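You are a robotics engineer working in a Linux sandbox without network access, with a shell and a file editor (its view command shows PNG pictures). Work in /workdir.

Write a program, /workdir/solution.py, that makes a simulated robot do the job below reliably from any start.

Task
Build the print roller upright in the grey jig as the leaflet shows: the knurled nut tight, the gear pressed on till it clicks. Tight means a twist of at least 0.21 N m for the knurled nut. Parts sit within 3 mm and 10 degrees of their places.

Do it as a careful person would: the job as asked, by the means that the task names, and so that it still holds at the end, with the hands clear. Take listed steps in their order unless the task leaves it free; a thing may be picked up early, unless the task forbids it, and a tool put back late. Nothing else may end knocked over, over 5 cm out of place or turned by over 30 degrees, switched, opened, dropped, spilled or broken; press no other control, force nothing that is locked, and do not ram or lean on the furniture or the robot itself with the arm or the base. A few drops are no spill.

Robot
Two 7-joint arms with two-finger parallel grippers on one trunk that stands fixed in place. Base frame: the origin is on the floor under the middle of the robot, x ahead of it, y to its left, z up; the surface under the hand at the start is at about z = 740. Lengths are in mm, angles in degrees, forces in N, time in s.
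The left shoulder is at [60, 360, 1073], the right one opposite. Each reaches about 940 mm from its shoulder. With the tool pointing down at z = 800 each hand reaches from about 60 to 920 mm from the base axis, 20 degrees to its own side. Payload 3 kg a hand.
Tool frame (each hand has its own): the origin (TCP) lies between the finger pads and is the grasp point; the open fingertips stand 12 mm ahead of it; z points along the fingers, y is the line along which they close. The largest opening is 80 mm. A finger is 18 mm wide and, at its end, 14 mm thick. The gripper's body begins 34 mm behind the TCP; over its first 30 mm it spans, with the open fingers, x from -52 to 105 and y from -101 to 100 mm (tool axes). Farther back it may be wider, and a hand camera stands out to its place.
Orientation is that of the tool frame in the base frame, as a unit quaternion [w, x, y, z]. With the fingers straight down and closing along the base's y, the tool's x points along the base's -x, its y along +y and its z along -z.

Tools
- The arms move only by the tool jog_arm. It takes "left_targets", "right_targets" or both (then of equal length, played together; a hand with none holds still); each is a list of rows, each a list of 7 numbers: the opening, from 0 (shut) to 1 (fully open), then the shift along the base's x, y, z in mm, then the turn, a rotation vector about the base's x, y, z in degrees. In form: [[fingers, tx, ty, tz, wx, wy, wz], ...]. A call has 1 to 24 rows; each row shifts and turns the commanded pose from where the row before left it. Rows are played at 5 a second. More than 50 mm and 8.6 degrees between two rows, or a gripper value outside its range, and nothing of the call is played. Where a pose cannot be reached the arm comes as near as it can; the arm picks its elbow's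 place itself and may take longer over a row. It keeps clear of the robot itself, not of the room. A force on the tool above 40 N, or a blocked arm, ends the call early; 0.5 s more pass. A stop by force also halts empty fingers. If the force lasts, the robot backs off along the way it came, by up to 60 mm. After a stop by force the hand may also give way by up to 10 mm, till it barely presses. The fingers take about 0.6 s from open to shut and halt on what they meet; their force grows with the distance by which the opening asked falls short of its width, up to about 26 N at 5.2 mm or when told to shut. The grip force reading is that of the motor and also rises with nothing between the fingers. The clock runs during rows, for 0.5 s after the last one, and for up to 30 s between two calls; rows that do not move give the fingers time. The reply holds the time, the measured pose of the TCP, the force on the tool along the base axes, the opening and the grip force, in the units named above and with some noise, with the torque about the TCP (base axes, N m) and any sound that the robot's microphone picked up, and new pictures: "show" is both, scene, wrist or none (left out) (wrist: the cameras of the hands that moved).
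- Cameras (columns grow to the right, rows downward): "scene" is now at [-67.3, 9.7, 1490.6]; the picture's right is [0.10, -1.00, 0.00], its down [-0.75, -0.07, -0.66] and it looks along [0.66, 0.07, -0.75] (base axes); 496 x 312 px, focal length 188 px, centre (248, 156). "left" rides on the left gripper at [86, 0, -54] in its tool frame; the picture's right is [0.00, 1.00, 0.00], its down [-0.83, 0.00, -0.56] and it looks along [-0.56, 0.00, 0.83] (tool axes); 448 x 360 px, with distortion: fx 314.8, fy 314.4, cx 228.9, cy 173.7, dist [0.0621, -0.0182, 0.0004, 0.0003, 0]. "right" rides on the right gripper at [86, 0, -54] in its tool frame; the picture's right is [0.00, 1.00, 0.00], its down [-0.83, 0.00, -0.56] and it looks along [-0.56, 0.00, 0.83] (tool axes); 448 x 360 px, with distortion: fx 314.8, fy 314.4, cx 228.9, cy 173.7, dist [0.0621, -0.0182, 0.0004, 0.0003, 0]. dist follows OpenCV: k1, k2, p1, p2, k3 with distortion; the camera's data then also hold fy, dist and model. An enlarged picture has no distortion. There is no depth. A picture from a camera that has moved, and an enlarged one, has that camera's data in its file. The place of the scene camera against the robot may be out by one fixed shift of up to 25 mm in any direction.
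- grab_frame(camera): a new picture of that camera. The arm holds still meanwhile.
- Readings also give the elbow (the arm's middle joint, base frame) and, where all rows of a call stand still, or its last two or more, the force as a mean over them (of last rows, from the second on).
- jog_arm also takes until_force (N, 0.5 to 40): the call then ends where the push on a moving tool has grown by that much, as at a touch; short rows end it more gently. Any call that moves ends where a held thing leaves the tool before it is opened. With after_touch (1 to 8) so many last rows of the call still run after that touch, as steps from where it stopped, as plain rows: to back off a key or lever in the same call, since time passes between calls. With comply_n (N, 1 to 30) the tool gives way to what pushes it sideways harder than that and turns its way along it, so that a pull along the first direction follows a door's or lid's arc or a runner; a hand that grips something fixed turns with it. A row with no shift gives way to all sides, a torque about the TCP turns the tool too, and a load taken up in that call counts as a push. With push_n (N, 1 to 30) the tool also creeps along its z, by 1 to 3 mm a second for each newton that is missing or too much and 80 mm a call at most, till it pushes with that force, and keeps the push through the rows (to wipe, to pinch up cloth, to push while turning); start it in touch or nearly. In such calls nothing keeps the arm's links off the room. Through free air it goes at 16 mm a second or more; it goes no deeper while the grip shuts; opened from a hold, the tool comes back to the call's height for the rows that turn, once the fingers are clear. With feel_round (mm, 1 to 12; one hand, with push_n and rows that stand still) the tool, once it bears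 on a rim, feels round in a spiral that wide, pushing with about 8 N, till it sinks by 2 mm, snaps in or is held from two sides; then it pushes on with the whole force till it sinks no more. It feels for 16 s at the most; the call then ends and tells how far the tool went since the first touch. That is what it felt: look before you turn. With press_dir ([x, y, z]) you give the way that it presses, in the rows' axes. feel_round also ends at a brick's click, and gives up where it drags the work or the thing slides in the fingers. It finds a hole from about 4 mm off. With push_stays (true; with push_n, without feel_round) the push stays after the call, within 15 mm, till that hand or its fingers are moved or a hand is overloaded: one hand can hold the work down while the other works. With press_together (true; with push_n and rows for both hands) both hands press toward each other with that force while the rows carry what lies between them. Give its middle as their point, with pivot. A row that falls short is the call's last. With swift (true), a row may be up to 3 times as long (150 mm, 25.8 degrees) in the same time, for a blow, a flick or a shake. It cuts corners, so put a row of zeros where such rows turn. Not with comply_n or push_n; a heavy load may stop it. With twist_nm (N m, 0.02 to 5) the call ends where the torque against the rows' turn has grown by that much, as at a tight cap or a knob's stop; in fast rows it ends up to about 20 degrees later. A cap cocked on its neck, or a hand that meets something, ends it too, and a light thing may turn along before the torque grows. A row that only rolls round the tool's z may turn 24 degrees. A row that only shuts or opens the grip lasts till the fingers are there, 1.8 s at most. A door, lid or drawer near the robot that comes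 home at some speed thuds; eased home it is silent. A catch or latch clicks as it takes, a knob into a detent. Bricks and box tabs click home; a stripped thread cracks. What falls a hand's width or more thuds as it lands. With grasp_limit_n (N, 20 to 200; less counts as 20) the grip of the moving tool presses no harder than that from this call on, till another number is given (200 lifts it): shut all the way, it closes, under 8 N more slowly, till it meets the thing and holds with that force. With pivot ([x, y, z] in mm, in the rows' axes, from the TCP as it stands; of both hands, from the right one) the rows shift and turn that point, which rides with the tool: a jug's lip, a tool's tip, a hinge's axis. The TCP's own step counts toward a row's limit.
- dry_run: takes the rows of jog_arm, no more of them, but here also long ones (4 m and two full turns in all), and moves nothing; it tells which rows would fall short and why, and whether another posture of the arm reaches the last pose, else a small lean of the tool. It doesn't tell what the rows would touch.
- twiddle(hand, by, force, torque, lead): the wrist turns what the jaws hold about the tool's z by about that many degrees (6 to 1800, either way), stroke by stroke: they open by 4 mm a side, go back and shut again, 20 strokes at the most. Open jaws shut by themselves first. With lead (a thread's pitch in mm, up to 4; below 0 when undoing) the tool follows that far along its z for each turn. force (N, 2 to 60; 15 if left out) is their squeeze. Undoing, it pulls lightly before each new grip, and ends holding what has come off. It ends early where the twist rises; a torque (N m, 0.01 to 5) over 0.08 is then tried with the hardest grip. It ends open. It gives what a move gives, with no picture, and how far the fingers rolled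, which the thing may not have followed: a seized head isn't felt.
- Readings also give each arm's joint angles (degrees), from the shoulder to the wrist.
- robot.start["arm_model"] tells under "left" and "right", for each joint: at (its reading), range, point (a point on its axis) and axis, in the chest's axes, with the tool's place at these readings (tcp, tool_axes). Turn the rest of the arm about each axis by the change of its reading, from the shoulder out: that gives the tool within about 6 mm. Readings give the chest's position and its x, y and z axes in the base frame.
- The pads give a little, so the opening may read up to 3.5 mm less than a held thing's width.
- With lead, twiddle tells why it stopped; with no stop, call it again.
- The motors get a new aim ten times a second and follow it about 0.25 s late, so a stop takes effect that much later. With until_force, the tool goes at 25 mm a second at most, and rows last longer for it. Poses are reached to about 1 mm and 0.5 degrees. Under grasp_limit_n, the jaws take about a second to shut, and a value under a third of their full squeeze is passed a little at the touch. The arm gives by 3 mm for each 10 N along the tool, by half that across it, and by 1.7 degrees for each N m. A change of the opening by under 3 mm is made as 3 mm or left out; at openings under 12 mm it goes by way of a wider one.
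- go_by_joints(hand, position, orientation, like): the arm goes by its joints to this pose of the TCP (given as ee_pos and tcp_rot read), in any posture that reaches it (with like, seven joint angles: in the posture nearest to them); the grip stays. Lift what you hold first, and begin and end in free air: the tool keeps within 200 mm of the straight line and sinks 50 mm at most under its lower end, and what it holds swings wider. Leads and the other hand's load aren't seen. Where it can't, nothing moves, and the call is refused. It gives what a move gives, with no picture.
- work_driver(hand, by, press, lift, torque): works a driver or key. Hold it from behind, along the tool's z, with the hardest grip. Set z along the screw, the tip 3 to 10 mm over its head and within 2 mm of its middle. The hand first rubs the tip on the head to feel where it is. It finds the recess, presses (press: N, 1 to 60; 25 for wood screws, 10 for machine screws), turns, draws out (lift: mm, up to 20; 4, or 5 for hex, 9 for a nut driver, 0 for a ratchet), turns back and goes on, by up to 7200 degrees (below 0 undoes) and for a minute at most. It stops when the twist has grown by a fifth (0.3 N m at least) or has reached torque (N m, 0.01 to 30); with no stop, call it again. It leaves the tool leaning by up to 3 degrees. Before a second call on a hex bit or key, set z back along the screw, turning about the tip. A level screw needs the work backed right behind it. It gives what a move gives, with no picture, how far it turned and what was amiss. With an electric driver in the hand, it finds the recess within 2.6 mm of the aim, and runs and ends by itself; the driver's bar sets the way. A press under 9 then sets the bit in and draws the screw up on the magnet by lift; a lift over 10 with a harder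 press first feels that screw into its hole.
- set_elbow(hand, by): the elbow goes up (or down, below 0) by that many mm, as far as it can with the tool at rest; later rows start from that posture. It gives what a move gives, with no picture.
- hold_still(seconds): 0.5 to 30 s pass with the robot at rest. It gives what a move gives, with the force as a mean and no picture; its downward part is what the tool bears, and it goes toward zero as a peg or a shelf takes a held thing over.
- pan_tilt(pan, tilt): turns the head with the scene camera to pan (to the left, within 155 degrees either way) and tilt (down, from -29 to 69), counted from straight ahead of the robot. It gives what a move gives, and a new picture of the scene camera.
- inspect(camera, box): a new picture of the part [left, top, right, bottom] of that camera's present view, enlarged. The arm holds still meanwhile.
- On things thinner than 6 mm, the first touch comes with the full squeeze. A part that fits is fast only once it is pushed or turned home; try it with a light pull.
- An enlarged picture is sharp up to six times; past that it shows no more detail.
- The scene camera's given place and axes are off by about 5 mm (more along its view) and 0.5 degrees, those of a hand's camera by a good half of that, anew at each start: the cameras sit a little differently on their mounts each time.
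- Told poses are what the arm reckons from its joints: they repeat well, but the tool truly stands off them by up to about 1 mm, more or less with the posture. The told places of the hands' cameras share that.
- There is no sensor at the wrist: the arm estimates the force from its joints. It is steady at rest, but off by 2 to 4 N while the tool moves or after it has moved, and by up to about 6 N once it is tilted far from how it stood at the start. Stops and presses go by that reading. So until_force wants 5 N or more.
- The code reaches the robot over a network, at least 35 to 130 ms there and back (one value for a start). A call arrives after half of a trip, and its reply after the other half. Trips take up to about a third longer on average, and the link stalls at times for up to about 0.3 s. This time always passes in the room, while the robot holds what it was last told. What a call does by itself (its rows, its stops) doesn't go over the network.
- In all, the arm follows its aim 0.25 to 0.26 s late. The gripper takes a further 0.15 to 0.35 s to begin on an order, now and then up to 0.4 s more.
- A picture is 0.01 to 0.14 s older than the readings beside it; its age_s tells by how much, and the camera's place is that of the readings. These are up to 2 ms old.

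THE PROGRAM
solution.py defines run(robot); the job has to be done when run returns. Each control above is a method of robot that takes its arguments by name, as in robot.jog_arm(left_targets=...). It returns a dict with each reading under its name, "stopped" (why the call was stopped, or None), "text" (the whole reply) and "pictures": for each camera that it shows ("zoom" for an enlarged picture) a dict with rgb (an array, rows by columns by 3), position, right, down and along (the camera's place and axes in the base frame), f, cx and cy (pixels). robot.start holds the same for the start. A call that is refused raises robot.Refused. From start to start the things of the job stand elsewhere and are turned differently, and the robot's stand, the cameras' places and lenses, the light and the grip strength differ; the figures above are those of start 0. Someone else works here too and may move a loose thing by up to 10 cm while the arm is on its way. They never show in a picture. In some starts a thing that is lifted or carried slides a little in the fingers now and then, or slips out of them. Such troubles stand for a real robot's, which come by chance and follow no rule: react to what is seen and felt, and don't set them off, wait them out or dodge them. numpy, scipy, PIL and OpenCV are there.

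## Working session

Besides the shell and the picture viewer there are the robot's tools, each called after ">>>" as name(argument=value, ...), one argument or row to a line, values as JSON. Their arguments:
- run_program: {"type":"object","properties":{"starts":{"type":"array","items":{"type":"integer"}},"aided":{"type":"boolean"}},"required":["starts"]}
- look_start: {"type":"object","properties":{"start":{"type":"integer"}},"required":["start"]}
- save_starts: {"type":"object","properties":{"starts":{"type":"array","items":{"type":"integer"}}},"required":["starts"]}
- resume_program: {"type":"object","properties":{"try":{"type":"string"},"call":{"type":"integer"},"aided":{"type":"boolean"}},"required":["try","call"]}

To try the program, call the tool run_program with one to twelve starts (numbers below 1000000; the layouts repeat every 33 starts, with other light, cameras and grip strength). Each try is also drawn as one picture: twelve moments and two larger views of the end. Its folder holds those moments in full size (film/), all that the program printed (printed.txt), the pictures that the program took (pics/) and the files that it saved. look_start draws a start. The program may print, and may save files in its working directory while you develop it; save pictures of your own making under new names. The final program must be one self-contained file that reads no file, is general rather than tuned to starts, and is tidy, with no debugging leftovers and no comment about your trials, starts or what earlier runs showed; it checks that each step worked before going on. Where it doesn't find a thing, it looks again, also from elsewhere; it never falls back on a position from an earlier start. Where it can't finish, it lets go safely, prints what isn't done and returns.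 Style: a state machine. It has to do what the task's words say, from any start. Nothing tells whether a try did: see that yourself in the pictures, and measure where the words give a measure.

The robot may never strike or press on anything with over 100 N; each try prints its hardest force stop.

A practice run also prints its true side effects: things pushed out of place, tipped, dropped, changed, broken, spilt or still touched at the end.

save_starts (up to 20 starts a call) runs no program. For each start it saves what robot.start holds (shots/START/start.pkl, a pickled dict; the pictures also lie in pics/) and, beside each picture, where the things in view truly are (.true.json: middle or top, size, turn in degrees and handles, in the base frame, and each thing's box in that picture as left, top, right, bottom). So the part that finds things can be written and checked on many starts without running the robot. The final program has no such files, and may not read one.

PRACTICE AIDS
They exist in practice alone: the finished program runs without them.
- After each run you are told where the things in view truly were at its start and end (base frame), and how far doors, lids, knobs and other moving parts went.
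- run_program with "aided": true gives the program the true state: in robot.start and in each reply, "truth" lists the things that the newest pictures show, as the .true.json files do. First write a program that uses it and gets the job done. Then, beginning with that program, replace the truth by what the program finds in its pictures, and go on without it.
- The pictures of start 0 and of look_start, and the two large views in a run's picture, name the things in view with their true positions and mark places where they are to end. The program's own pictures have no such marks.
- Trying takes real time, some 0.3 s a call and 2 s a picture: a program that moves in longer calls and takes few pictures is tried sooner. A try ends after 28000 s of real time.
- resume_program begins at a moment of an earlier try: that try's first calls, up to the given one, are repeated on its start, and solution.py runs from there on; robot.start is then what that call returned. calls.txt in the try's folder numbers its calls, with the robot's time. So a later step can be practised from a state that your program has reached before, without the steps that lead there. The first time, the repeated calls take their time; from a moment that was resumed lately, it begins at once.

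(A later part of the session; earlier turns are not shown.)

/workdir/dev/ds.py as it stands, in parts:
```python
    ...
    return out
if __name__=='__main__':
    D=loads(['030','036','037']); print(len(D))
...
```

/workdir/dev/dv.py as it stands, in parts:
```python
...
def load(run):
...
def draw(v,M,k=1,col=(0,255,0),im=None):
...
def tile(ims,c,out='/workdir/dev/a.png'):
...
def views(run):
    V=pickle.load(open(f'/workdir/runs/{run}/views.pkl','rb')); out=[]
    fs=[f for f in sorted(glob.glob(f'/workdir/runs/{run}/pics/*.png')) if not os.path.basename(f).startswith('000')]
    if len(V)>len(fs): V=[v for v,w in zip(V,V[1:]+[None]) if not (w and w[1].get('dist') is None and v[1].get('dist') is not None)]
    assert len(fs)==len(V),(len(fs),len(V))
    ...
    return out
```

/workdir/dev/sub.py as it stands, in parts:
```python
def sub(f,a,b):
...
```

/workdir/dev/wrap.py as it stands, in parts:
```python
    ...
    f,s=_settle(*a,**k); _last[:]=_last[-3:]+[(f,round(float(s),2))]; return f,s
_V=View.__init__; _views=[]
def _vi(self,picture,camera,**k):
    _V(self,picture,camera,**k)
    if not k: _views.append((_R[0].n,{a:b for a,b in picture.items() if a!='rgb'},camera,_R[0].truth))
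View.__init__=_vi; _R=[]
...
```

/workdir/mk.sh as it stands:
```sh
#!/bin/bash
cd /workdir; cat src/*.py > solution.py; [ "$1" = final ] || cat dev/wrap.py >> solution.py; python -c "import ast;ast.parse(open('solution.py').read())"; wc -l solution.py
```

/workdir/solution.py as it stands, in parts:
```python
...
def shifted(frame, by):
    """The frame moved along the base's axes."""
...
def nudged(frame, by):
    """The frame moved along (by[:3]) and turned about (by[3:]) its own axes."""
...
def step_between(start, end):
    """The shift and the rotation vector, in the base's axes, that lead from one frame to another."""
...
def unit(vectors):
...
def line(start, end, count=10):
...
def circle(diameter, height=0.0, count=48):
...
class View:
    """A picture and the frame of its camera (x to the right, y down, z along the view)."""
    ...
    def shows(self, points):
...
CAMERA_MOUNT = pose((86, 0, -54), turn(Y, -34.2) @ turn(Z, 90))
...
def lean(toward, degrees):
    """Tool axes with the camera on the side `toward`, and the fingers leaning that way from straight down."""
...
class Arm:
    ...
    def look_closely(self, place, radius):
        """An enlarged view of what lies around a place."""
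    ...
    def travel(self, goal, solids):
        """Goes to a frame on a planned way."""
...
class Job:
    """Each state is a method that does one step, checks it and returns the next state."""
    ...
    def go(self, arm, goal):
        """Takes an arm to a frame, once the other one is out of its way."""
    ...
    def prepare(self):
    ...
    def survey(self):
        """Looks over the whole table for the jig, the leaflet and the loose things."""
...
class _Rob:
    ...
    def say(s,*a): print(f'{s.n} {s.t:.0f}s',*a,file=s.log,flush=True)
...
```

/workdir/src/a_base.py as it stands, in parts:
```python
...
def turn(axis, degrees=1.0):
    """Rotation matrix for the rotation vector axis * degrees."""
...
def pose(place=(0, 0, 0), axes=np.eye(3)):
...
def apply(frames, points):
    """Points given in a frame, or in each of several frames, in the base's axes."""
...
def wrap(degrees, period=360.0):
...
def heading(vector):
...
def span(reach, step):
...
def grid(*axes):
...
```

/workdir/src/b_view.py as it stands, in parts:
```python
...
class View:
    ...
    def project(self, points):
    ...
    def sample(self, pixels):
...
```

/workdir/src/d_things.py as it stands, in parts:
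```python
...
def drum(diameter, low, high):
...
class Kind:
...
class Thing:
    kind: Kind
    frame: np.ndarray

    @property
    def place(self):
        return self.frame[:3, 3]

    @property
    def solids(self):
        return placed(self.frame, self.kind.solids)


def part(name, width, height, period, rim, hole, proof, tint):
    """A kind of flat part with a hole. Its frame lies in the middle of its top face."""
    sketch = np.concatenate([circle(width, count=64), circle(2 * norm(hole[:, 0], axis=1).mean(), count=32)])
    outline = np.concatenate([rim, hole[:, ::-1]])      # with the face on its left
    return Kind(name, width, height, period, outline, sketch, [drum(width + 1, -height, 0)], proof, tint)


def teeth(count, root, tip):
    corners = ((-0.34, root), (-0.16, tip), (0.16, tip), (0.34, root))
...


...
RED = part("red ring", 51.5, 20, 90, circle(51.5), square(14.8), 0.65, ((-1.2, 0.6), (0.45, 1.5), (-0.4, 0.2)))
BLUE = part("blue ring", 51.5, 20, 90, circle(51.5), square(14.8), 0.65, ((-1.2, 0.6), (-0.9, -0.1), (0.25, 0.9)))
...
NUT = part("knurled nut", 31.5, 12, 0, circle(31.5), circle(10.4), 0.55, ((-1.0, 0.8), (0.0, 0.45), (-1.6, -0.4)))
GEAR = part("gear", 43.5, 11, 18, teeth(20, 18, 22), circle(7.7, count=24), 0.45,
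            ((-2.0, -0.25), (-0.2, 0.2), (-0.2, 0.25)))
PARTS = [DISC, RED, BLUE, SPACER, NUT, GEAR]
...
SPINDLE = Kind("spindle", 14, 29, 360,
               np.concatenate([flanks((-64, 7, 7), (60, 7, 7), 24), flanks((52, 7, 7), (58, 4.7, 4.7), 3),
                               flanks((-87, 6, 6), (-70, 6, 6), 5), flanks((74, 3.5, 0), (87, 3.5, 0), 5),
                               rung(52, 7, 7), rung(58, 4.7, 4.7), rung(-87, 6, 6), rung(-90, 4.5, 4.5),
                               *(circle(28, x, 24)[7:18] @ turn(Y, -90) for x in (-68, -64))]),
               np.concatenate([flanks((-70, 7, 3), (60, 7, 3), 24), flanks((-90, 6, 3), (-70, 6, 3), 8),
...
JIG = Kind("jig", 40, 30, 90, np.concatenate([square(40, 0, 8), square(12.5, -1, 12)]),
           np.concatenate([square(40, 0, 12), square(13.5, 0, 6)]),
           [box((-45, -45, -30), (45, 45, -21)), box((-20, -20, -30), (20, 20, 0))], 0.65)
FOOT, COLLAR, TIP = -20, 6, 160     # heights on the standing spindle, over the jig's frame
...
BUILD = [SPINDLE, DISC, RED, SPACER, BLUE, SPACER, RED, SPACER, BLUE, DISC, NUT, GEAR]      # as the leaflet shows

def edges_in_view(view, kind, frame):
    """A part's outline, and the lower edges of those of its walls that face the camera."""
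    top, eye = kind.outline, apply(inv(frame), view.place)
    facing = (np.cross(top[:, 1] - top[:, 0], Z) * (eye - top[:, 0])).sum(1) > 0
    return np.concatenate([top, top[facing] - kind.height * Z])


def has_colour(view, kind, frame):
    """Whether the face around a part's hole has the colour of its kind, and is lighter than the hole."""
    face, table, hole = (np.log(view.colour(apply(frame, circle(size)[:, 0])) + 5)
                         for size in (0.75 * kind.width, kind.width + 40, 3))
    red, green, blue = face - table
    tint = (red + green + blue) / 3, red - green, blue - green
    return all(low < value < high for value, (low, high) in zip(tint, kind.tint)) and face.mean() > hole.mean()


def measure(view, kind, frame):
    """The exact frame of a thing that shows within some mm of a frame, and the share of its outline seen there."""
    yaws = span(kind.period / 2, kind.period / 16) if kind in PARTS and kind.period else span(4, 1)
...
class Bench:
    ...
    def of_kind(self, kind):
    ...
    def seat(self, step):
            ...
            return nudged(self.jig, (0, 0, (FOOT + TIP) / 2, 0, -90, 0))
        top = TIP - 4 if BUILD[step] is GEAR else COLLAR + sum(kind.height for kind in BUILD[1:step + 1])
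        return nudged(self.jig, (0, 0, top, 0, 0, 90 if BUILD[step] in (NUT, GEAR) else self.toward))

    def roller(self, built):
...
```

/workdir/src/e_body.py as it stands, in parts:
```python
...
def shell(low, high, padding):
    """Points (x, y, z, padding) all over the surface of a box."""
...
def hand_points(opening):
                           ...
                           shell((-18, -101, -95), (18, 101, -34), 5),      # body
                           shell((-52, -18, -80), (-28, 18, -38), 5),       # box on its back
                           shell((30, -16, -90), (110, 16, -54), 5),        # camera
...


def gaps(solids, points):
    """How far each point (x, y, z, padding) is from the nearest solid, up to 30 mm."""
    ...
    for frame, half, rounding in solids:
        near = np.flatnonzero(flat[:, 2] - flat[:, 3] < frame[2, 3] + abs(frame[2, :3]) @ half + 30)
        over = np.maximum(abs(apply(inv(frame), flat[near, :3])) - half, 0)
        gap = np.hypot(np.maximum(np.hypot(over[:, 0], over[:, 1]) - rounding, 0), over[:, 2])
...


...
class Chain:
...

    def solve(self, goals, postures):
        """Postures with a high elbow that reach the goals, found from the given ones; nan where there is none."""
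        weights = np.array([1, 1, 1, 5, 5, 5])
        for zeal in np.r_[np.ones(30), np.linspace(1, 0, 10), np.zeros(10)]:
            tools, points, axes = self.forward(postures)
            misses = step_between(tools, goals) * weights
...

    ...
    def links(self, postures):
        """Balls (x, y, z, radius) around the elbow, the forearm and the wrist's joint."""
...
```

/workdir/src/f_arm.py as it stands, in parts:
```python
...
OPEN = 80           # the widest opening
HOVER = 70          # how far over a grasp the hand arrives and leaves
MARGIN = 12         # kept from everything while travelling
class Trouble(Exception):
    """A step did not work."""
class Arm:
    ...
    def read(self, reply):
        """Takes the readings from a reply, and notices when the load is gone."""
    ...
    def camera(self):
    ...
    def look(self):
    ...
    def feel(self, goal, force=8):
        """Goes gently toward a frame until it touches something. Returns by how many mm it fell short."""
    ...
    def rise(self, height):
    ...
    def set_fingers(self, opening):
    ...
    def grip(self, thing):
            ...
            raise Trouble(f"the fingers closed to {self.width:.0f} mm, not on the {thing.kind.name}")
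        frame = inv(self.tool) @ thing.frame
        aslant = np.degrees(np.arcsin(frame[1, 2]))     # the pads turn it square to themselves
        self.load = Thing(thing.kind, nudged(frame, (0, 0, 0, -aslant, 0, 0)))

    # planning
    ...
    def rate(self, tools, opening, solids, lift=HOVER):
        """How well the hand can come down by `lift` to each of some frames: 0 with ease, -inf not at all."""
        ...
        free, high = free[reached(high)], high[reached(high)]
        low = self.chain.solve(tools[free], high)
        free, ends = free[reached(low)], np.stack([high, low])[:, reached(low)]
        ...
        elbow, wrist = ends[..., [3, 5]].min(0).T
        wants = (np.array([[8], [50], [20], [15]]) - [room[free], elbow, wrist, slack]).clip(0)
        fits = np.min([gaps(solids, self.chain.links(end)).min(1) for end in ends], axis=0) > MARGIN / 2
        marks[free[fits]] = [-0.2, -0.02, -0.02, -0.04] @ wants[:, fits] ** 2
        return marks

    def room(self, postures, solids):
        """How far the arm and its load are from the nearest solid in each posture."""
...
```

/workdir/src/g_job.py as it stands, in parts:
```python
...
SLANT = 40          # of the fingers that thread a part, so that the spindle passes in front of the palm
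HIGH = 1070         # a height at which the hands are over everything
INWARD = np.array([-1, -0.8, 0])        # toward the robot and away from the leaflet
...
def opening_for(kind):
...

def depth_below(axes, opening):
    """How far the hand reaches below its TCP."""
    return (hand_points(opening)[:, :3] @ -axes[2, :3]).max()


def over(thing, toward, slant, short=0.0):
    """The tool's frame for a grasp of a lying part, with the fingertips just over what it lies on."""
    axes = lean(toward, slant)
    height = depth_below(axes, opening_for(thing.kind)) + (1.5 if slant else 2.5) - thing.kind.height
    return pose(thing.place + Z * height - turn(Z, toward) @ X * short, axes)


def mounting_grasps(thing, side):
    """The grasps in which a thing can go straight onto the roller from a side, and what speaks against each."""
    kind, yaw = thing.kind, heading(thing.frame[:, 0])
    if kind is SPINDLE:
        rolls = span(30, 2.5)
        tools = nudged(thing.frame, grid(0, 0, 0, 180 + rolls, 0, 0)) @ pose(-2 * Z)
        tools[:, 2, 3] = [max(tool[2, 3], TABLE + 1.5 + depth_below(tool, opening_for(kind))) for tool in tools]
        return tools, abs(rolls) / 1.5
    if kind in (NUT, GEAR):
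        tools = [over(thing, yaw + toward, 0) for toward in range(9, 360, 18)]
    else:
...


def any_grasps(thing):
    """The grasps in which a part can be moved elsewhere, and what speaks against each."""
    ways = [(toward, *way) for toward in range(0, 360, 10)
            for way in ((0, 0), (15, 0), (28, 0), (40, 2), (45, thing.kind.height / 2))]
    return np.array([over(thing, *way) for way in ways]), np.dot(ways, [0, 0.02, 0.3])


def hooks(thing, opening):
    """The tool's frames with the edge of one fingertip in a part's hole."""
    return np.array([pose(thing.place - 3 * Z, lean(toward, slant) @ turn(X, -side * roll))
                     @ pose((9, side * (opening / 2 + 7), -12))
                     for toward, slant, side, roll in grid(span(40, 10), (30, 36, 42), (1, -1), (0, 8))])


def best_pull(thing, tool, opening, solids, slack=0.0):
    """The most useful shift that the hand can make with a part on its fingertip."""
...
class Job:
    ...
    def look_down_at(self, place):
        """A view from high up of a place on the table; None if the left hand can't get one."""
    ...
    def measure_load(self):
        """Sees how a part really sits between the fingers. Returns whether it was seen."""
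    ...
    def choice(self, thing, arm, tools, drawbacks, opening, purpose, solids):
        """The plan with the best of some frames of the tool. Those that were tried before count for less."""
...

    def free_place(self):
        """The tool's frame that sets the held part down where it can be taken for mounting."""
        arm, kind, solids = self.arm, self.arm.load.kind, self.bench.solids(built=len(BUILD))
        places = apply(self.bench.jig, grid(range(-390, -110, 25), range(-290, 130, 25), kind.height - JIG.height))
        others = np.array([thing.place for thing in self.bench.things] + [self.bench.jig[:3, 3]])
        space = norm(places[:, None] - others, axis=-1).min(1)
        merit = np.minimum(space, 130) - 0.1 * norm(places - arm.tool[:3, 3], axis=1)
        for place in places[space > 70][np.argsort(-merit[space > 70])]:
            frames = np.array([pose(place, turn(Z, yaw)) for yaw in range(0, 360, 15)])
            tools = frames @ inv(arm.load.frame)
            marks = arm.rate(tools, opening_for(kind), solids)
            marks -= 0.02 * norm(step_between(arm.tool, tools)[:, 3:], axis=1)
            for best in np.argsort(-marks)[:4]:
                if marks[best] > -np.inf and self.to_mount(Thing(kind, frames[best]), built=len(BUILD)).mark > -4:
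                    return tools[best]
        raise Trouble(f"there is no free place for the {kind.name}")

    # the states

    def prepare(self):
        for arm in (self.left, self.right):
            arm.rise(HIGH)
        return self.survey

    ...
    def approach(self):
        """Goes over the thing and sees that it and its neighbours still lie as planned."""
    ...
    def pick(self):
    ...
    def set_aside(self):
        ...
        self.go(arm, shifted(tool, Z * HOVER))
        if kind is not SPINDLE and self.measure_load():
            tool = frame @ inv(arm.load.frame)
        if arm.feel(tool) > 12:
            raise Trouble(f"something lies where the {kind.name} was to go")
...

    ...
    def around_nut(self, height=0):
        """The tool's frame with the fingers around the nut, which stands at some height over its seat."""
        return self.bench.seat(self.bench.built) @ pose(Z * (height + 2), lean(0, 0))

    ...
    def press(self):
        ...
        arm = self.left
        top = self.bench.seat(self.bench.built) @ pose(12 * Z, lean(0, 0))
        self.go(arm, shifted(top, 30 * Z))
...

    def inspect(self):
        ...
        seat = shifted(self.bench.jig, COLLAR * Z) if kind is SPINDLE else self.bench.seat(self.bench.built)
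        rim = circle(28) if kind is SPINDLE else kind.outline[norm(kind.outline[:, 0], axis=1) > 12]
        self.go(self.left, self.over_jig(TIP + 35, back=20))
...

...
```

View /workdir/dev/a.png

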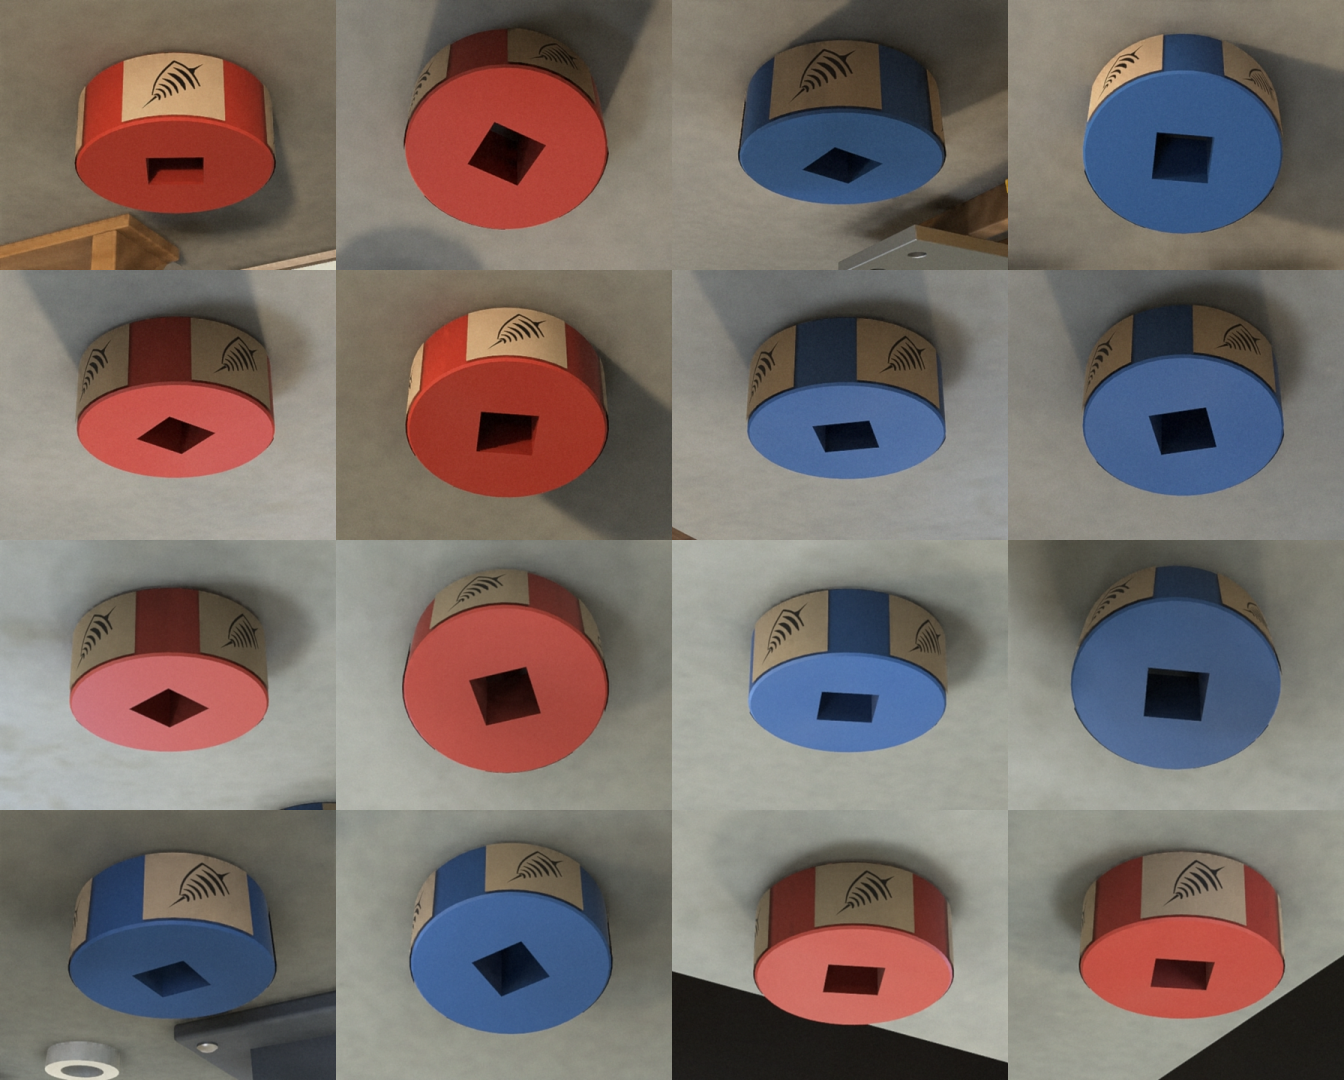

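```bash
cd /workdir && cat > dev/fern.py <<'EOF'
import sys; sys.path.insert(0,'/workdir/dev')
from dv import *
def data():
    out=[]
    for s in (0,9,13,27,21,5):
        for v in views(f'040_start{s}'):
            if v.pic.get('dist') is not None: continue
            ts=[t for t in v.truth if 'print ring' in t['name']]
            t=min(ts,key=lambda t:norm(v.project(np.array(t['centre']))-v.size/2)); k=RED if 'red' in t['name'] else BLUE
            v.fingers_hide=False
            f,sh=measure(v,k,pose(np.array(t['centre'])+10*Z,turn(Z,t['yaw'])))
            out.append((v,k,f,sh))
    return out
if __name__=='__main__':
    P=[]
    for v,k,f,sh in data():
        eye=apply(inv(f),v.place); a0=0 if k is RED else 45
        a=heading(eye)-wrap(heading(eye)-a0,90)
        g=grid(-span(10,0.1)-10,span(12,0.1))
        ang=np.radians(a)+g[:,1]/25.9
        pts=np.stack([25.9*np.cos(ang),25.9*np.sin(ang),g[:,0]],-1).reshape(201,-1,3)
        P.append(v.sample(v.project(apply(f,pts)))); print(round(sh,2),end=' ')
    m=np.mean([p/np.median(p)*170 for p in P],0)
    tile([p[:,:,::-1].clip(0,255).astype(np.uint8) for p in P[:19]+[m]],5)
EOF
python dev/fern.py
```

```text
0.89 0.98 0.79 0.92 0.99 0.81 0.88 0.8 0.98 0.96 0.85 0.99 0.9 0.8 0.9 0.84 0.99 0.81 0.98 0.89 0.78 0.84 0.82 0.8 0.82 0.98 0.99 0.84 1.0 0.99 0.79 0.81 1.0 0.81 0.81 0.91 0.99 0.78 0.9 0.9 0.81 0.99 0.79 0.8 0.8 0.78 0.99 0.8 
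```

View /workdir/dev/a.png

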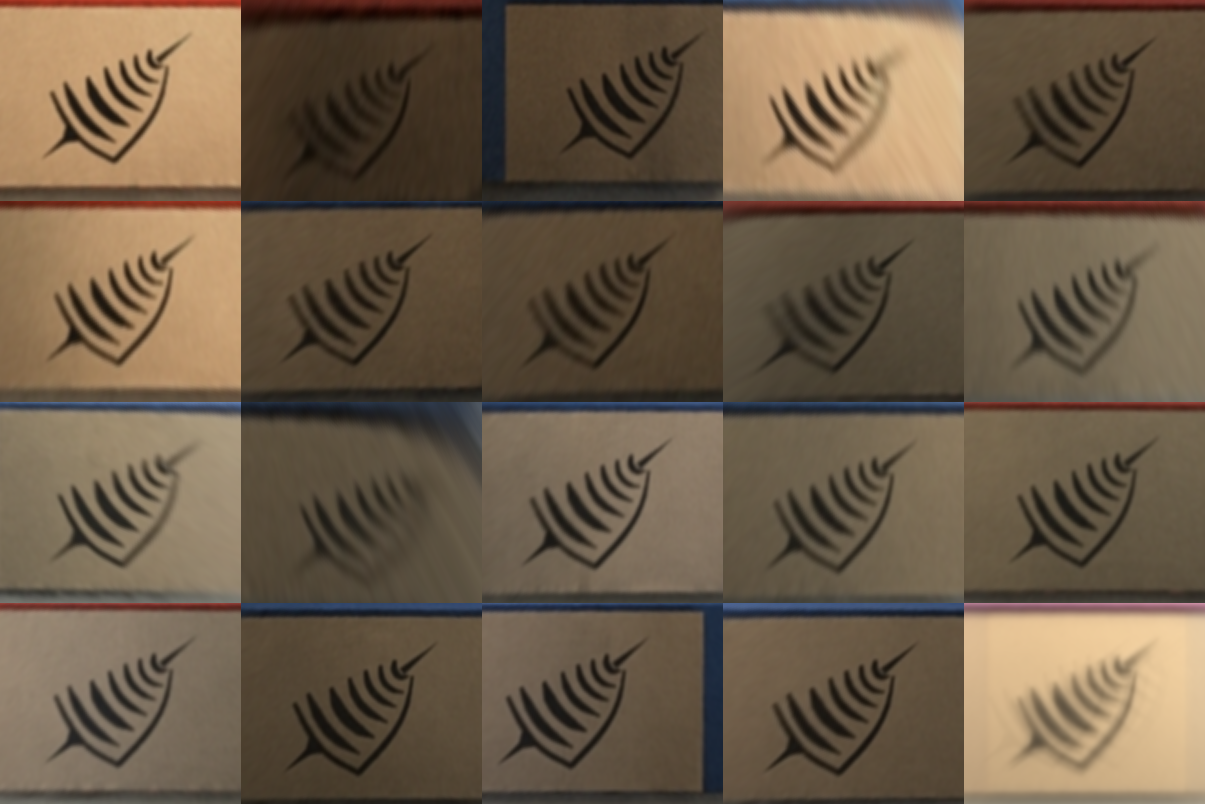

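```bash
cd /workdir && cat > dev/x_side.py <<'EOF'

def run(robot):
    import pickle
    r=_Rob(robot); _R[:]=[r]
    try:
        j=Job(r); j.prepare(); j.survey()
        tool=pose((500,150,950),lean(180,-30))
        j.go(j.left,tool)
        solids=j.bench.solids()+j.left.solids(); mid=apply(tool,(30,0,-40))
        best=None
        for el in (3,8):
          for roll in (0,180):
            d=turn(X,-el)@Y
            cam=pose(mid-380*d,np.stack([X,np.cross(d,X),d],1)@turn(Z,roll)); t=cam@inv(CAMERA_MOUNT)
            try:
                j.right.travel(t,solids); j.right.look_closely(mid,90); r.say('TOOL',j.left.tool.tolist()); return
            except (Trouble,r.Refused) as e: r.say(e)
    finally: pickle.dump(_views,open('views.pkl','wb'))
EOF
./mk.sh && cat dev/x_side.py >> solution.py
```

```text
1300 solution.py
```

>>> run_program(
  starts=[0],
  aided=true,
)

```text
start 0: the program ran to its end; ended at 63 s after 32 calls; force stops 0; side effects: none; picture: runs/041_start0/film.png
truly, at the start (base frame, mm): square spindle middle [763.0, 270.0, 769.0], turned 0.0 degrees; bearer disc middle [618.0, 109.0, 744.0], turned -75.0 degrees; red print ring middle [591.0, -108.0, 750.0], turned -66.0 degrees; white spacer middle [698.0, 13.0, 744.0], turned -93.0 degrees; blue print ring middle [400.0, 153.0, 750.0], turned 72.0 degrees; white spacer middle [443.0, 328.0, 744.0], turned -161.0 degrees; red print ring middle [658.0, 202.0, 750.0], turned 61.0 degrees; white spacer middle [871.0, 250.0, 744.0], turned -33.0 degrees; blue print ring middle [878.0, 150.0, 750.0], turned -6.0 degrees; bearer disc middle [558.0, 208.0, 744.0], turned 97.0 degrees; knurled nut middle [474.0, 44.0, 746.0], turned 86.0 degrees; black drive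 gear middle [532.0, 51.0, 745.0], turned -94.0 degrees; leaflet middle [727.0, 413.0, 873.0], turned 1.0 degrees
truly, at the end (base frame, mm): square spindle middle [763.0, 270.0, 769.0], turned 0.0 degrees; bearer disc middle [618.0, 109.0, 744.0], turned -75.0 degrees; red print ring middle [591.0, -108.0, 750.0], turned -66.0 degrees; white spacer middle [698.0, 13.0, 744.0], turned -93.0 degrees; blue print ring middle [400.0, 153.0, 750.0], turned 72.0 degrees; white spacer middle [443.0, 328.0, 744.0], turned -161.0 degrees; red print ring middle [658.0, 202.0, 750.0], turned 61.0 degrees; white spacer middle [871.0, 250.0, 744.0], turned -33.0 degrees; blue print ring middle [878.0, 150.0, 750.0], turned -6.0 degrees; bearer disc middle [558.0, 208.0, 744.0], turned 97.0 degrees; knurled nut middle [474.0, 44.0, 746.0], turned 86.0 degrees; black drive gear middle [532.0, 51.0, 745.0], turned -94.0 degrees; leaflet middle [727.0, 413.0, 873.0], turned 1.0 degrees
```

```bash
cd /workdir && tail -4 runs/041_start0/log.txt | cut -c1-200; cat > /tmp/t.py <<'EOF'
import sys; sys.path.insert(0,'/workdir/dev')
from dv import *
v=views('041_start0')[-1]
tool=np.array(eval([l for l in open('runs/041_start0/log.txt') if 'TOOL' in l][0].split('TOOL')[1]))
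P=hand_points(80); P=P[(P[:,3]==5)&(abs(P[:,1])<19)]
im=draw(v,apply(tool,P[:,:3])[:,None],2.5)
tile([im],1)
EOF
python /tmp/t.py
```

```text
26 58s !! refused go_by_joints it found no way there; nothing moved {'position': array([ 454. , -138.7,  943.9]), 'like': array([ -1.7,  35.7,   1.5, 137.1,  93.7, 120.1,   8.3])}
26 58s it found no way there; nothing moved
27 61s     travel right 2 [ 454.3 -134.2 1025.5] [  11  -14    3  148   70   55 -123] [-1  0  1  0  0  0  0] 0.1
29 63s TOOL [[-0.8636669745343709, 0.00193126111350712, 0.5040591506253583, 500.2], [0.00193126111350712, 0.9999979986931465, -0.0005223410887309413, 149.8], [-0.5040591506253583, 0.000522341088730941
```

View /workdir/dev/a.png

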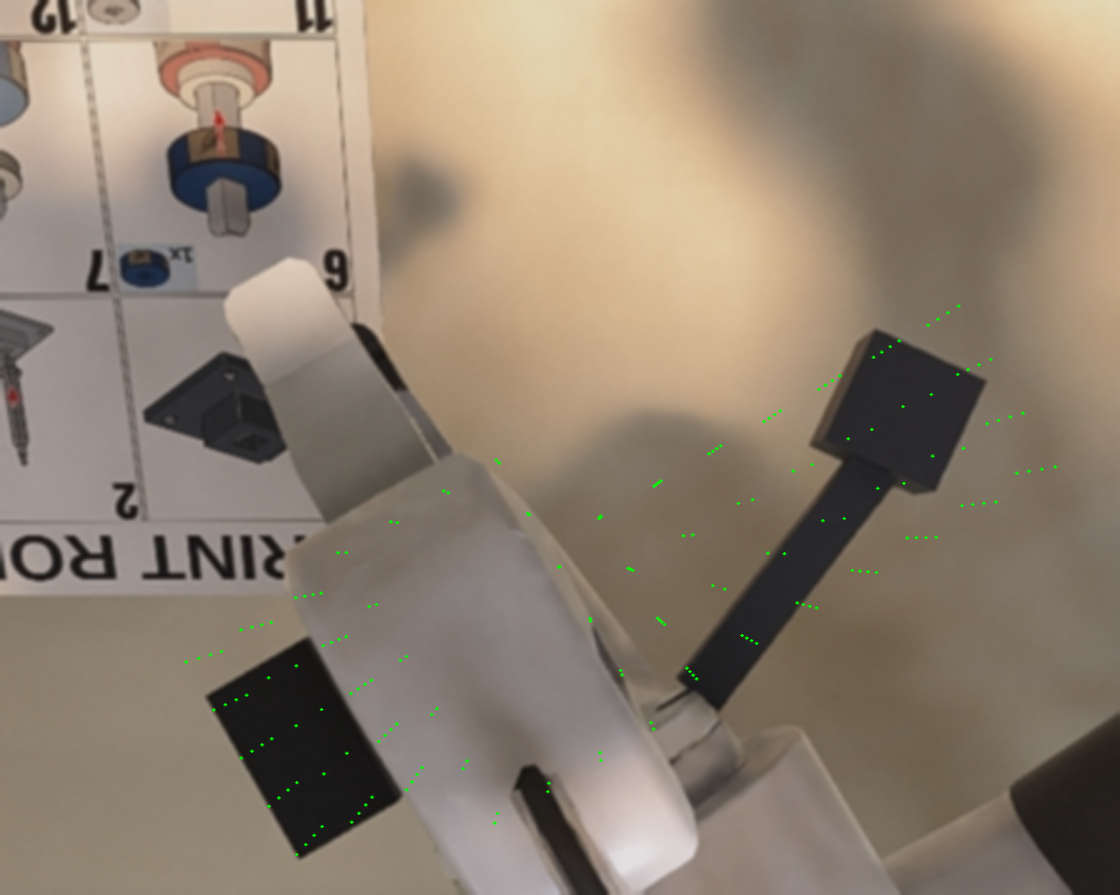

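```bash
cd /workdir && rm -rf dev/src_039 && cp -r src dev/src_039 && cat > /tmp/e.py <<'EOF'
import sys; sys.path.insert(0,'dev')
from sub import sub
D,E,F,G='src/d_things.py','src/e_body.py','src/f_arm.py','src/g_job.py'
sub(D,'''    kind: Kind
    frame: np.ndarray

    @property
    def place(self):
        return self.frame[:3, 3]
''','''    kind: Kind
    frame: np.ndarray
    read: bool = False      # whether its print was read, so that its frame's z is known to be its upper side

    @property
    def place(self):
        return self.frame[:3, 3]

    @property
    def tilt(self):
        return heading((self.frame[2, 2], norm(self.frame[:2, 2])))

    @property
    def depth(self):
        """How far a part reaches below its middle."""
        return self.kind.height * abs(self.frame[2, 2]) + self.kind.width / 2 * norm(self.frame[:2, 2])
''')
s=open(D).read(); a=s.index('def part(name'); b=s.index('def teeth(')
open(D,'w').write(s[:a]+'''def part(name, width, thickness, period, rim, hole, proof, tint):
    """A kind of flat part with a hole. Its frame lies in its middle; its outline has the top face on its left."""
    half = thickness / 2
    outline = np.concatenate([rim, hole[:, ::-1]]) + half * Z
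    sketch = np.concatenate([circle(width, half, 64), circle(2 * norm(hole[:, 0], axis=1).mean(), half, 32)])
    return Kind(name, width, half, period, outline, sketch, [drum(width + 1, -half, half)], proof, tint)


'''+s[b:])
s=open(D).read(); a=s.index('def edges_in_view('); b=s.index('def has_colour(')
open(D,'w').write(s[:a]+'''def edges_in_view(view, kind, frame):
    """The edges of a thing that face the camera, in its frame."""
    if kind not in PARTS:
        return kind.outline
    eye, radius = apply(inv(frame), view.place), kind.width / 2
    near, far = (kind.outline * [1, 1, np.copysign(1, side * eye[2])] for side in (1, -1))
    facing = (np.cross(near[:, 1] - near[:, 0], Z) * (eye - near[:, 0])).sum(1) > 0
    reach, steepness = norm(near[:, 0, :2], axis=1), abs(eye[2]) / norm(eye[:2])
    wall, see_through = facing & (reach > 0.7 * radius), facing & (steepness * reach > 1.5 * kind.height)
    edges = [near[wall | (steepness > 0.2)], far[wall | see_through]]
    if steepness < 1.5:
        side = line((radius, 0, -kind.height), (radius, 0, kind.height), round(kind.height * 0.6))
        edges += [side @ turn(Z, -heading(eye) + sense * np.degrees(np.arccos(radius / norm(eye[:2]))))
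                  for sense in (1, -1)]
    return np.concatenate(edges)


'''+s[b:])
sub(D,'circle(size)[:, 0])) + 5)','circle(size, kind.height)[:, 0])) + 5)')
sub(D,'''        top = TIP - 4 if BUILD[step] is GEAR else COLLAR + sum(kind.height for kind in BUILD[1:step + 1])
        return nudged(self.jig, (0, 0, top, 0, 0, 90 if BUILD[step] in (NUT, GEAR) else self.toward))
''','''        kind = BUILD[step]
        top = TIP - 4 if kind is GEAR else COLLAR + sum(2 * below.height for below in BUILD[1:step + 1])
        return nudged(self.jig, (0, 0, top - kind.height, 0, 0, 90 if kind in (NUT, GEAR) else self.toward))
''')
# body
sub(E,'shell((-52, -18, -80), (-28, 18, -38), 5)','shell((-52, -18, -82), (-28, 18, -48), 5)')
sub(E,'''        near = np.flatnonzero(flat[:, 2] - flat[:, 3] < frame[2, 3] + abs(frame[2, :3]) @ half + 30)
''','''        top = frame[2, 3] + abs(frame[2, :3]) @ half + norm(frame[2, :2]) * rounding
        near = np.flatnonzero(flat[:, 2] - flat[:, 3] < top + 30)
''')
sub(E,'''    def solve(self, goals, postures):
        """Postures with a high elbow that reach the goals, found from the given ones; nan where there is none."""
        weights = np.array([1, 1, 1, 5, 5, 5])
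        for zeal in np.r_[np.ones(30), np.linspace(1, 0, 10), np.zeros(10)]:
''','''    def solve(self, goals, postures, high_elbow=True):
        """Postures that reach the goals, found from the given ones; nan where there is none."""
        weights = np.array([1, 1, 1, 5, 5, 5])
        for zeal in np.r_[np.ones(30), np.linspace(1, 0, 10), np.zeros(10)] if high_elbow else np.zeros(20):
''')
sub(F,'low = self.chain.solve(tools[free], high)','low = self.chain.solve(tools[free], high, high_elbow=False)')
sub(F,'''        wants = (np.array([[8], [50], [20], [15]]) - [room[free], elbow, wrist, slack]).clip(0)
        fits = np.min([gaps(solids, self.chain.links(end)).min(1) for end in ends], axis=0) > MARGIN / 2
        marks[free[fits]] = [-0.2, -0.02, -0.02, -0.04] @ wants[:, fits] ** 2
''','''        elbow_room = np.min([gaps(solids, self.chain.links(end)).min(1) for end in ends], axis=0)
        wants = (np.array([[8], [25], [50], [20], [15]]) - [room[free], elbow_room, elbow, wrist, slack]).clip(0)
        marks[free] = np.where(elbow_room > MARGIN, [-0.2, -0.02, -0.02, -0.02, -0.04] @ wants ** 2, -np.inf)
''')
sub(F,'''        frame = inv(self.tool) @ thing.frame
        aslant = np.degrees(np.arcsin(frame[1, 2]))     # the pads turn it square to themselves
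        self.load = Thing(thing.kind, nudged(frame, (0, 0, 0, -aslant, 0, 0)))
''','''        frame = inv(self.tool) @ thing.frame
        square_to_pads = turn(unit(np.cross(Y, frame[:3, 2])), np.degrees(np.arcsin(frame[1, 2])))
        self.load = Thing(thing.kind, pose(frame[:3, 3], square_to_pads @ frame[:3, :3]))
''')
# job
s=open(G).read(); a=s.index('def depth_below('); b=s.index('def mounting_grasps(')
open(G,'w').write(s[:a]+'''def depth_below(axes, opening):
    """How far the hand and its padding reach below the TCP."""
    return (hand_points(opening) @ [*-axes[2, :3], 1]).max()


def over(thing, toward, slant, short=0.0, lift=0.0):
    """The tool's frame for a grasp of a part: at its middle, or with the fingertips just over what it lies on."""
    axes = lean(toward, slant)
    height = max(depth_below(axes, opening_for(thing.kind)) - thing.depth, 0) + lift
    return pose(thing.place + Z * height - turn(Z, toward) @ X * short, axes)


def landing(frame):
    """For a part with this frame on the tool: the slant at which it can be set down, and its tilt then."""
    upright = heading((-frame[2, 2], frame[0, 2]))
    return next((wrap(upright + tilt), abs(tilt)) for tilt in (0, 90, -90, 180) if -42 < wrap(upright + tilt) < 62)


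'''+s[b:])
sub(G,'TABLE + 1.5 + depth_below','TABLE + depth_below')
sub(G,'over(thing, yaw + toward, 0) for','over(thing, yaw + toward, 0, lift=1.5) for')
s=open(G).read(); a=s.index('def any_grasps('); b=s.index('def hooks(')
open(G,'w').write(s[:a]+'''def any_grasps(thing):
    """The grasps in which a part can be moved elsewhere and turned toward upright, and what speaks against each."""
    downhill = heading(thing.frame[:, 2])
    towards = [downhill + aside for aside in range(0, 360, 10)
               if abs(lean(downhill + aside, 0)[:, 1] @ thing.frame[:3, 2]) < 0.2]
    ways = [(0, 0, 1.5), (15, 0, 0.5), (28, 0, 0), (40, 2, 0), (45, thing.kind.height, 0)]      # slant, short, lift
    if thing.tilt > LEVEL:
        ways += [(0, 0, 9), (-15, 0, 6), (28, 0, 6), (-32, 0, 0), (-37, -5, 0), (53, 0, 0), (58, 5, 0)]
    ways = [(toward, *way) for toward in towards for way in ways]
    tools = np.array([over(thing, *way) for way in ways])
    tilts = np.array([landing(frame)[1] for frame in inv(tools) @ thing.frame])
    return tools, np.abs(ways) @ [0, 0.02, 0.3, 0.1] + tilts / 10 + 15 * abs(tools[:, :3, 1] @ thing.frame[:3, 2])


'''+s[b:])
sub(G,"HIGH = 1070 ","LEVEL = 5           # the tilt up to which a part lies flat and the right way up\nHIGH = 1070 ")
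sub(G,'pose(thing.place - 3 * Z, lean','pose(apply(thing.frame, Z * (thing.kind.height - 3)), lean')
sub(G,'pose(Z * (height + 2), lean(0, 0))','pose(Z * (NUT.height + 2 + height), lean(0, 0))')
sub(G,'pose(12 * Z, lean(0, 0))','pose(Z * (GEAR.height + 12), lean(0, 0))')
sub(G,'kind.outline[norm(kind.outline[:, 0], axis=1) > 12]','kind.outline[norm(kind.outline[:, 0, :2], axis=1) > 12]')
s=open(G).read(); a=s.index('    def free_place('); b=s.index('    # the states')
open(G,'w').write(s[:a]+'''    def free_place(self):
        """The tool's frame that sets the held part down, as nearly upright as can be, where it is easy to take."""
        arm, kind, solids = self.arm, self.arm.load.kind, self.bench.solids(built=len(BUILD))
        slant, tilt = landing(arm.load.frame)
        planner, easy = (self.to_move, -4 - tilt / 10) if tilt else (self.to_mount, -4)
        leans = np.array([pose(axes=lean(toward, slant)) for toward in range(0, 360, 15)])
        held = Thing(kind, leans[0] @ arm.load.frame)
        height = max(held.depth - held.place[2] + 1, depth_below(leans[0], opening_for(kind)))
        places = apply(self.bench.jig, grid(range(-390, -110, 25), range(-290, 130, 25), height - JIG.height))
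        others = np.array([thing.place for thing in self.bench.things] + [self.bench.jig[:3, 3]])
        space = norm(places[:, None] - others, axis=-1).min(1)
        merit = np.minimum(space, 130) - 0.1 * norm(places - arm.tool[:3, 3], axis=1)
        for place in places[space > 70][np.argsort(-merit[space > 70])]:
            tools = shifted(leans, place)
            marks = arm.rate(tools, opening_for(kind), solids)
            marks -= 0.02 * norm(step_between(arm.tool, tools)[:, 3:], axis=1)
            for best in np.argsort(-marks)[:8 if tilt else 4]:
                thing = Thing(kind, tools[best] @ arm.load.frame)
                if marks[best] > -np.inf and planner(thing, built=len(BUILD)).mark > easy:
                    return tools[best]
        raise Trouble(f"there is no free place for the {kind.name}")

'''+s[b:])
sub(G,'''        if kind is not SPINDLE and self.measure_load():
            tool = frame @ inv(arm.load.frame)
''','''        if kind is not SPINDLE and self.measure_load():
            tool = shifted(tool, (frame - tool @ arm.load.frame)[:3, 3].clip((-9, -9, 0), 9))
''')
EOF
python /tmp/e.py && cat > dev/x_drop.py <<'EOF'

def run(robot):
    import pickle
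    r=_Rob(robot); _R[:]=[r]
    try:
        j=Job(r); j.prepare(); j.survey(); b=j.bench; L=j.left
        rng=np.random.default_rng(int(b.jig[0,3]*1000))
        parts=[t for t in b.things if t.kind in PARTS]; rng.shuffle(parts)
        spots=[apply(b.jig,p) for p in ((-58,rng.uniform(-30,30),-20),(rng.uniform(-30,30),-60,-20))]+[apply(b.cradle,(-60,-25,5))]
        done=[]; n=0
        for t in parts:
            t=min(b.of_kind(t.kind),key=lambda o:norm(o.place-t.place),default=None)
            if t is None or any(norm((t.place-d)[:2])<70 for d in done): continue
            try:
                edge=n%2==0
                tools=np.array([over(t,a,-32 if edge else 15,lift=0.5) for a in range(0,360,15)])
                j.plan=j.choice(t,L,tools,0,opening_for(t.kind),'set aside',b.solids([t]))
                if j.plan.mark<-8: continue
                if j.approach()!=j.pick: continue
                j.pick()
                if edge:
                    L.load.frame=nudged(L.load.frame,(0,0,0,180,0,0)); j.set_aside(); done.append(b.things[-1].place)
                else:
                    if spots and rng.random()<0.7: s=spots.pop(0)
                    else:
                        o=min((o for o in b.things if o.kind in PARTS and o.tilt<5 and all(norm((o.place-d)[:2])>80 for d in done)),key=lambda o:norm(o.place[:2]-(520,120)))
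                        s=o.place+turn(Z,rng.uniform(0,360))@X*(o.kind.width/2+0.2*t.kind.width)+Z*o.kind.height
                    tools=np.array([pose(s+Z*35,lean(a,sl)) for a in range(0,360,15) for sl in (0,15)])
                    m=L.rate(tools,opening_for(t.kind),b.solids())
                    if m.max()<-20: j.set_aside(); continue
                    j.go(L,shifted(tools[m.argmax()],Z*HOVER)); L.feel(tools[m.argmax()]); L.set_fingers(opening_for(t.kind)); L.rise(L.tool[2,3]+HOVER); L.set_fingers(OPEN)
                    b.things.append(Thing(t.kind,pose(s+5*Z))); done.append(s)
                n+=1
                if n==7: break
            except (Trouble,r.Refused) as e: r.say(e); L.load=None; L.rise(850); L.set_fingers(OPEN)
        r.say('DATA'); odd={}
        for st in j.STATIONS:
            if j.look_down_at(st):
                v=View(L.picture,L.camera(),fingers_hide=True)
                for t in list(r.truth):
                    c=np.array(t['centre'])
                    if any(t['name'].startswith(n) for n in list(_NM)[:6]) and (5<t['tilt']<175 or t['foot_top_z'][0]>743) and v.shows(c+grid((-40,40),(-40,40),0)).all() and odd.setdefault(tuple(c//8),[c,0])[1]<2:
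                        odd[tuple(c//8)][1]+=1; L.look_closely(c,50)
        for c,_ in odd.values():
            tools=np.array([pose(c+Z*78,lean(a,sl)) for a in range(0,360,30) for sl in (-35,0,28,55)])
            m=L.rate(tools,OPEN,b.solids(),lift=0)+rng.uniform(0,3,len(tools))
            try: j.go(L,tools[m.argmax()]); L.look()
            except (Trouble,r.Refused) as e: r.say(e)
    finally: pickle.dump(_views,open('views.pkl','wb'))
EOF
python - <<'EOF'
import sys; sys.path.insert(0,'/workdir/dev')
from sub import sub
# keep pictures with the views, and record only real looks
sub('/workdir/dev/wrap.py','''    if not k: _views.append((_R[0].n,{a:b for a,b in picture.items() if a!='rgb'},camera,_R[0].truth))''','''    if not k and not any(picture is p for p in _pics):
        _pics.append(picture); _views.append((_R[0].n,dict(picture,rgb=cv2.imencode('.png',np.asarray(picture['rgb']))[1]),camera,_R[0].truth))''')
sub('/workdir/dev/wrap.py','_views=[]','_views=[]; _pics=[]')
sub('/workdir/dev/dv.py','''    fs=[f for f in sorted''','''    if 'rgb' in V[0][1]:
        for n,p,cam,truth in V:
            p=dict(p,rgb=cv2.imdecode(p['rgb'],1)); v=View(p,cam); v.n=n; v.truth=truth; v.pic=p; out.append(v)
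        return out
    fs=[f for f in sorted''')
EOF
./mk.sh && cat dev/x_drop.py >> solution.py
```

```text
1343 solution.py
```

>>> run_program(
  starts=[4,20],
  aided=true,
)

```text
start 4: the program ran to its end; ended at 355 s after 179 calls; force stops 0; side effects: none; picture: runs/042_start4/film.png
truly, at the start (base frame, mm): square spindle middle [713.0, 320.0, 769.0], turned 0.0 degrees; bearer disc middle [489.0, 127.0, 744.0], turned 69.0 degrees; red print ring middle [384.0, 183.0, 750.0], turned -166.0 degrees; white spacer middle [314.0, 168.0, 744.0], turned 158.0 degrees; blue print ring middle [607.0, 243.0, 750.0], turned -23.0 degrees; white spacer middle [355.0, 256.0, 744.0], turned -36.0 degrees; red print ring middle [733.0, 55.0, 750.0], turned -104.0 degrees; white spacer middle [833.0, 230.0, 744.0], turned 29.0 degrees; blue print ring middle [649.0, -2.0, 750.0], turned -39.0 degrees; bearer disc middle [503.0, 23.0, 744.0], turned -111.0 degrees; knurled nut middle [610.0, 125.0, 746.0], turned 102.0 degrees; black drive gear middle [484.0, 243.0, 745.0], turned 110.0 degrees; leaflet middle [664.0, 457.0, 873.0], turned 1.0 degrees
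truly, at the end (base frame, mm): square spindle middle [713.0, 320.0, 769.0], turned 4.0 degrees; bearer disc middle [416.0, 96.0, 767.0], turned 30.0 degrees; red print ring middle [643.0, 167.0, 750.0], turned 85.0 degrees; blue print ring middle [706.0, 108.0, 750.0], turned 2.0 degrees; white spacer middle [355.0, 256.0, 744.0], turned -36.0 degrees; red print ring middle [733.0, 55.0, 750.0], turned -104.0 degrees; blue print ring middle [602.0, -15.0, 766.0], turned 0.0 degrees; bearer disc middle [653.0, 290.0, 763.0], turned -179.0 degrees; black drive gear middle [484.0, 243.0, 745.0], turned 110.0 degrees; leaflet middle [664.0, 457.0, 873.0], turned 1.0 degrees; yellow delivery plate middle [937.0, 225.0, 758.0], turned 0.0 degrees; feed table middle [937.0, 133.0, 757.0], turned 0.0 degrees; tall white bearing middle [1037.0, 156.0, 759.0], turned -1.0 degrees

start 20: the program ran to its end; ended at 402 s after 188 calls; force stops 0; side effects: none; picture: runs/042_start20/film.png
truly, at the start (base frame, mm): square spindle middle [713.0, 370.0, 769.0], turned 0.0 degrees; bearer disc middle [506.0, 103.0, 744.0], turned 117.0 degrees; red print ring middle [447.0, 425.0, 750.0], turned -178.0 degrees; white spacer middle [585.0, 392.0, 744.0], turned 177.0 degrees; blue print ring middle [322.0, 240.0, 750.0], turned -99.0 degrees; white spacer middle [391.0, 120.0, 744.0], turned 102.0 degrees; red print ring middle [637.0, 18.0, 750.0], turned 74.0 degrees; white spacer middle [607.0, 168.0, 744.0], turned 129.0 degrees; blue print ring middle [773.0, 35.0, 750.0], turned 105.0 degrees; bearer disc middle [417.0, 267.0, 744.0], turned -11.0 degrees; knurled nut middle [432.0, 179.0, 746.0], turned 178.0 degrees; black drive gear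 middle [311.0, 130.0, 745.0], turned -151.0 degrees; leaflet middle [715.0, 529.0, 873.0], turned 0.0 degrees
truly, at the end (base frame, mm): square spindle middle [713.0, 370.0, 769.0], turned 0.0 degrees; white spacer middle [585.0, 392.0, 744.0], turned 177.0 degrees; red print ring middle [603.0, 4.0, 766.0], turned 135.0 degrees; white spacer middle [482.0, -42.0, 758.0], turned -164.0 degrees; blue print ring middle [779.0, 34.0, 750.0], turned 108.0 degrees; bearer disc middle [417.0, 267.0, 744.0], turned -11.0 degrees; knurled nut middle [283.0, -65.0, 746.0], turned -46.0 degrees; black drive gear middle [322.0, 132.0, 762.0], turned 0.0 degrees
```

```bash
cd /workdir && grep -h "!!\|load\|touch" runs/042_start{4,20}/log.txt | cut -c1-200; cat > /tmp/t.py <<'EOF'
import sys; sys.path.insert(0,'/workdir/dev')
from dv import *
ims=[]
for s in (4,20):
    for v in views(f'042_start{s}'):
        if v.pic.get('dist') is None: ims.append(cv2.resize(v.pic['rgb'][:,:,::-1],(250,200),interpolation=cv2.INTER_AREA))
tile(ims[:25],5)
EOF
python /tmp/t.py
```

```text
31 67s !! refused go_by_joints it found no way there; nothing moved {'position': array([326.8,  68.6, 833.9]), 'like': array([ 16.7,   9.2,  15.9, 158.4, 114.9,  49.9,  12.3])}
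35 76s   load True 0.78 [ 7.5 -0.1 11.4] [327.5  54.7 834.5] az-93.0 up[ -0.  -57.3  -1.9] true [327.0, 54.0, 835.0] yaw 0.0 tilt 90
63 139s   load True 0.73 [ 4.6  1.  14.3] [433.  105.8 834.5] az19.2 up[ 27.5 -50.2  -2.6] true [434.0, 106.0, 836.0] yaw 30.0 tilt 90
92 210s   load True 1.0 [ 7.5 -0.  12.2] [ 540.6 -113.3  833.7] az-152.5 up[-49.6 -28.7  -0.9] true [540.0, -113.0, 834.0] yaw 29.0 tilt 89
124 279s   load True 0.9 [2.2 1.  9.7] [601.4 -14.7 833.9] az1.0 up[  0.1 -57.3   0.7] true [602.0, -15.0, 837.0] yaw 0.0 tilt 90
35 84s   load True 0.94 [3.1 0.1 9. ] [605.8   0.8 834.1] az131.8 up[41.3 39.7 -1.1] true [606.0, 1.0, 837.0] yaw -45.0 tilt 90
75 166s   load True 1.0 [ 6.8 -0.1 11.2] [478.  -43.1 833.4] az-66.5 up[ 14.7 -55.4  -0.9] true [478.0, -43.0, 834.0] yaw 15.0 tilt 90
103 260s !! travel the red ring slipped out of the fingers
113 280s !! refused go_by_joints it found no way there; nothing moved {'position': array([349. ,  -6.1, 833.6]), 'like': array([ 27.4,  14.2,  17.5, 149.4, 143.7,  41.5,   7.6])}
115 285s !! travel the knurled nut slipped out of the fingers
123 300s     jog_arm {'until_force': 8} {'stopped': 'stopped in row 13 (left hand): touch'} [418.0, 266.0, 767.0] [-1.2, -1.6, 3.2] [0.12, -0.44, -0.12]
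124 301s     jog_arm {'until_force': 8} {'stopped': 'stopped in row 2 (left hand): touch'} [417.5, 266.2, 767.8] [-0.3, -3.7, 2.4] [0.33, -0.2, -0.13]
134 318s !! refused go_by_joints it found no way there; nothing moved {'position': array([323.7, 118.8, 833.7]), 'like': array([ 42.2,  25.1,  14.5, 129.9, -32.7,  82.9,  -9.8])}
138 326s   load True 0.57 [14.7  1.   4.7] [324.8 131.1 844. ] az-135.0 up[-0.3 57.2  4.1] true [324.0, 132.0, 834.0] yaw 0.0 tilt 90
```

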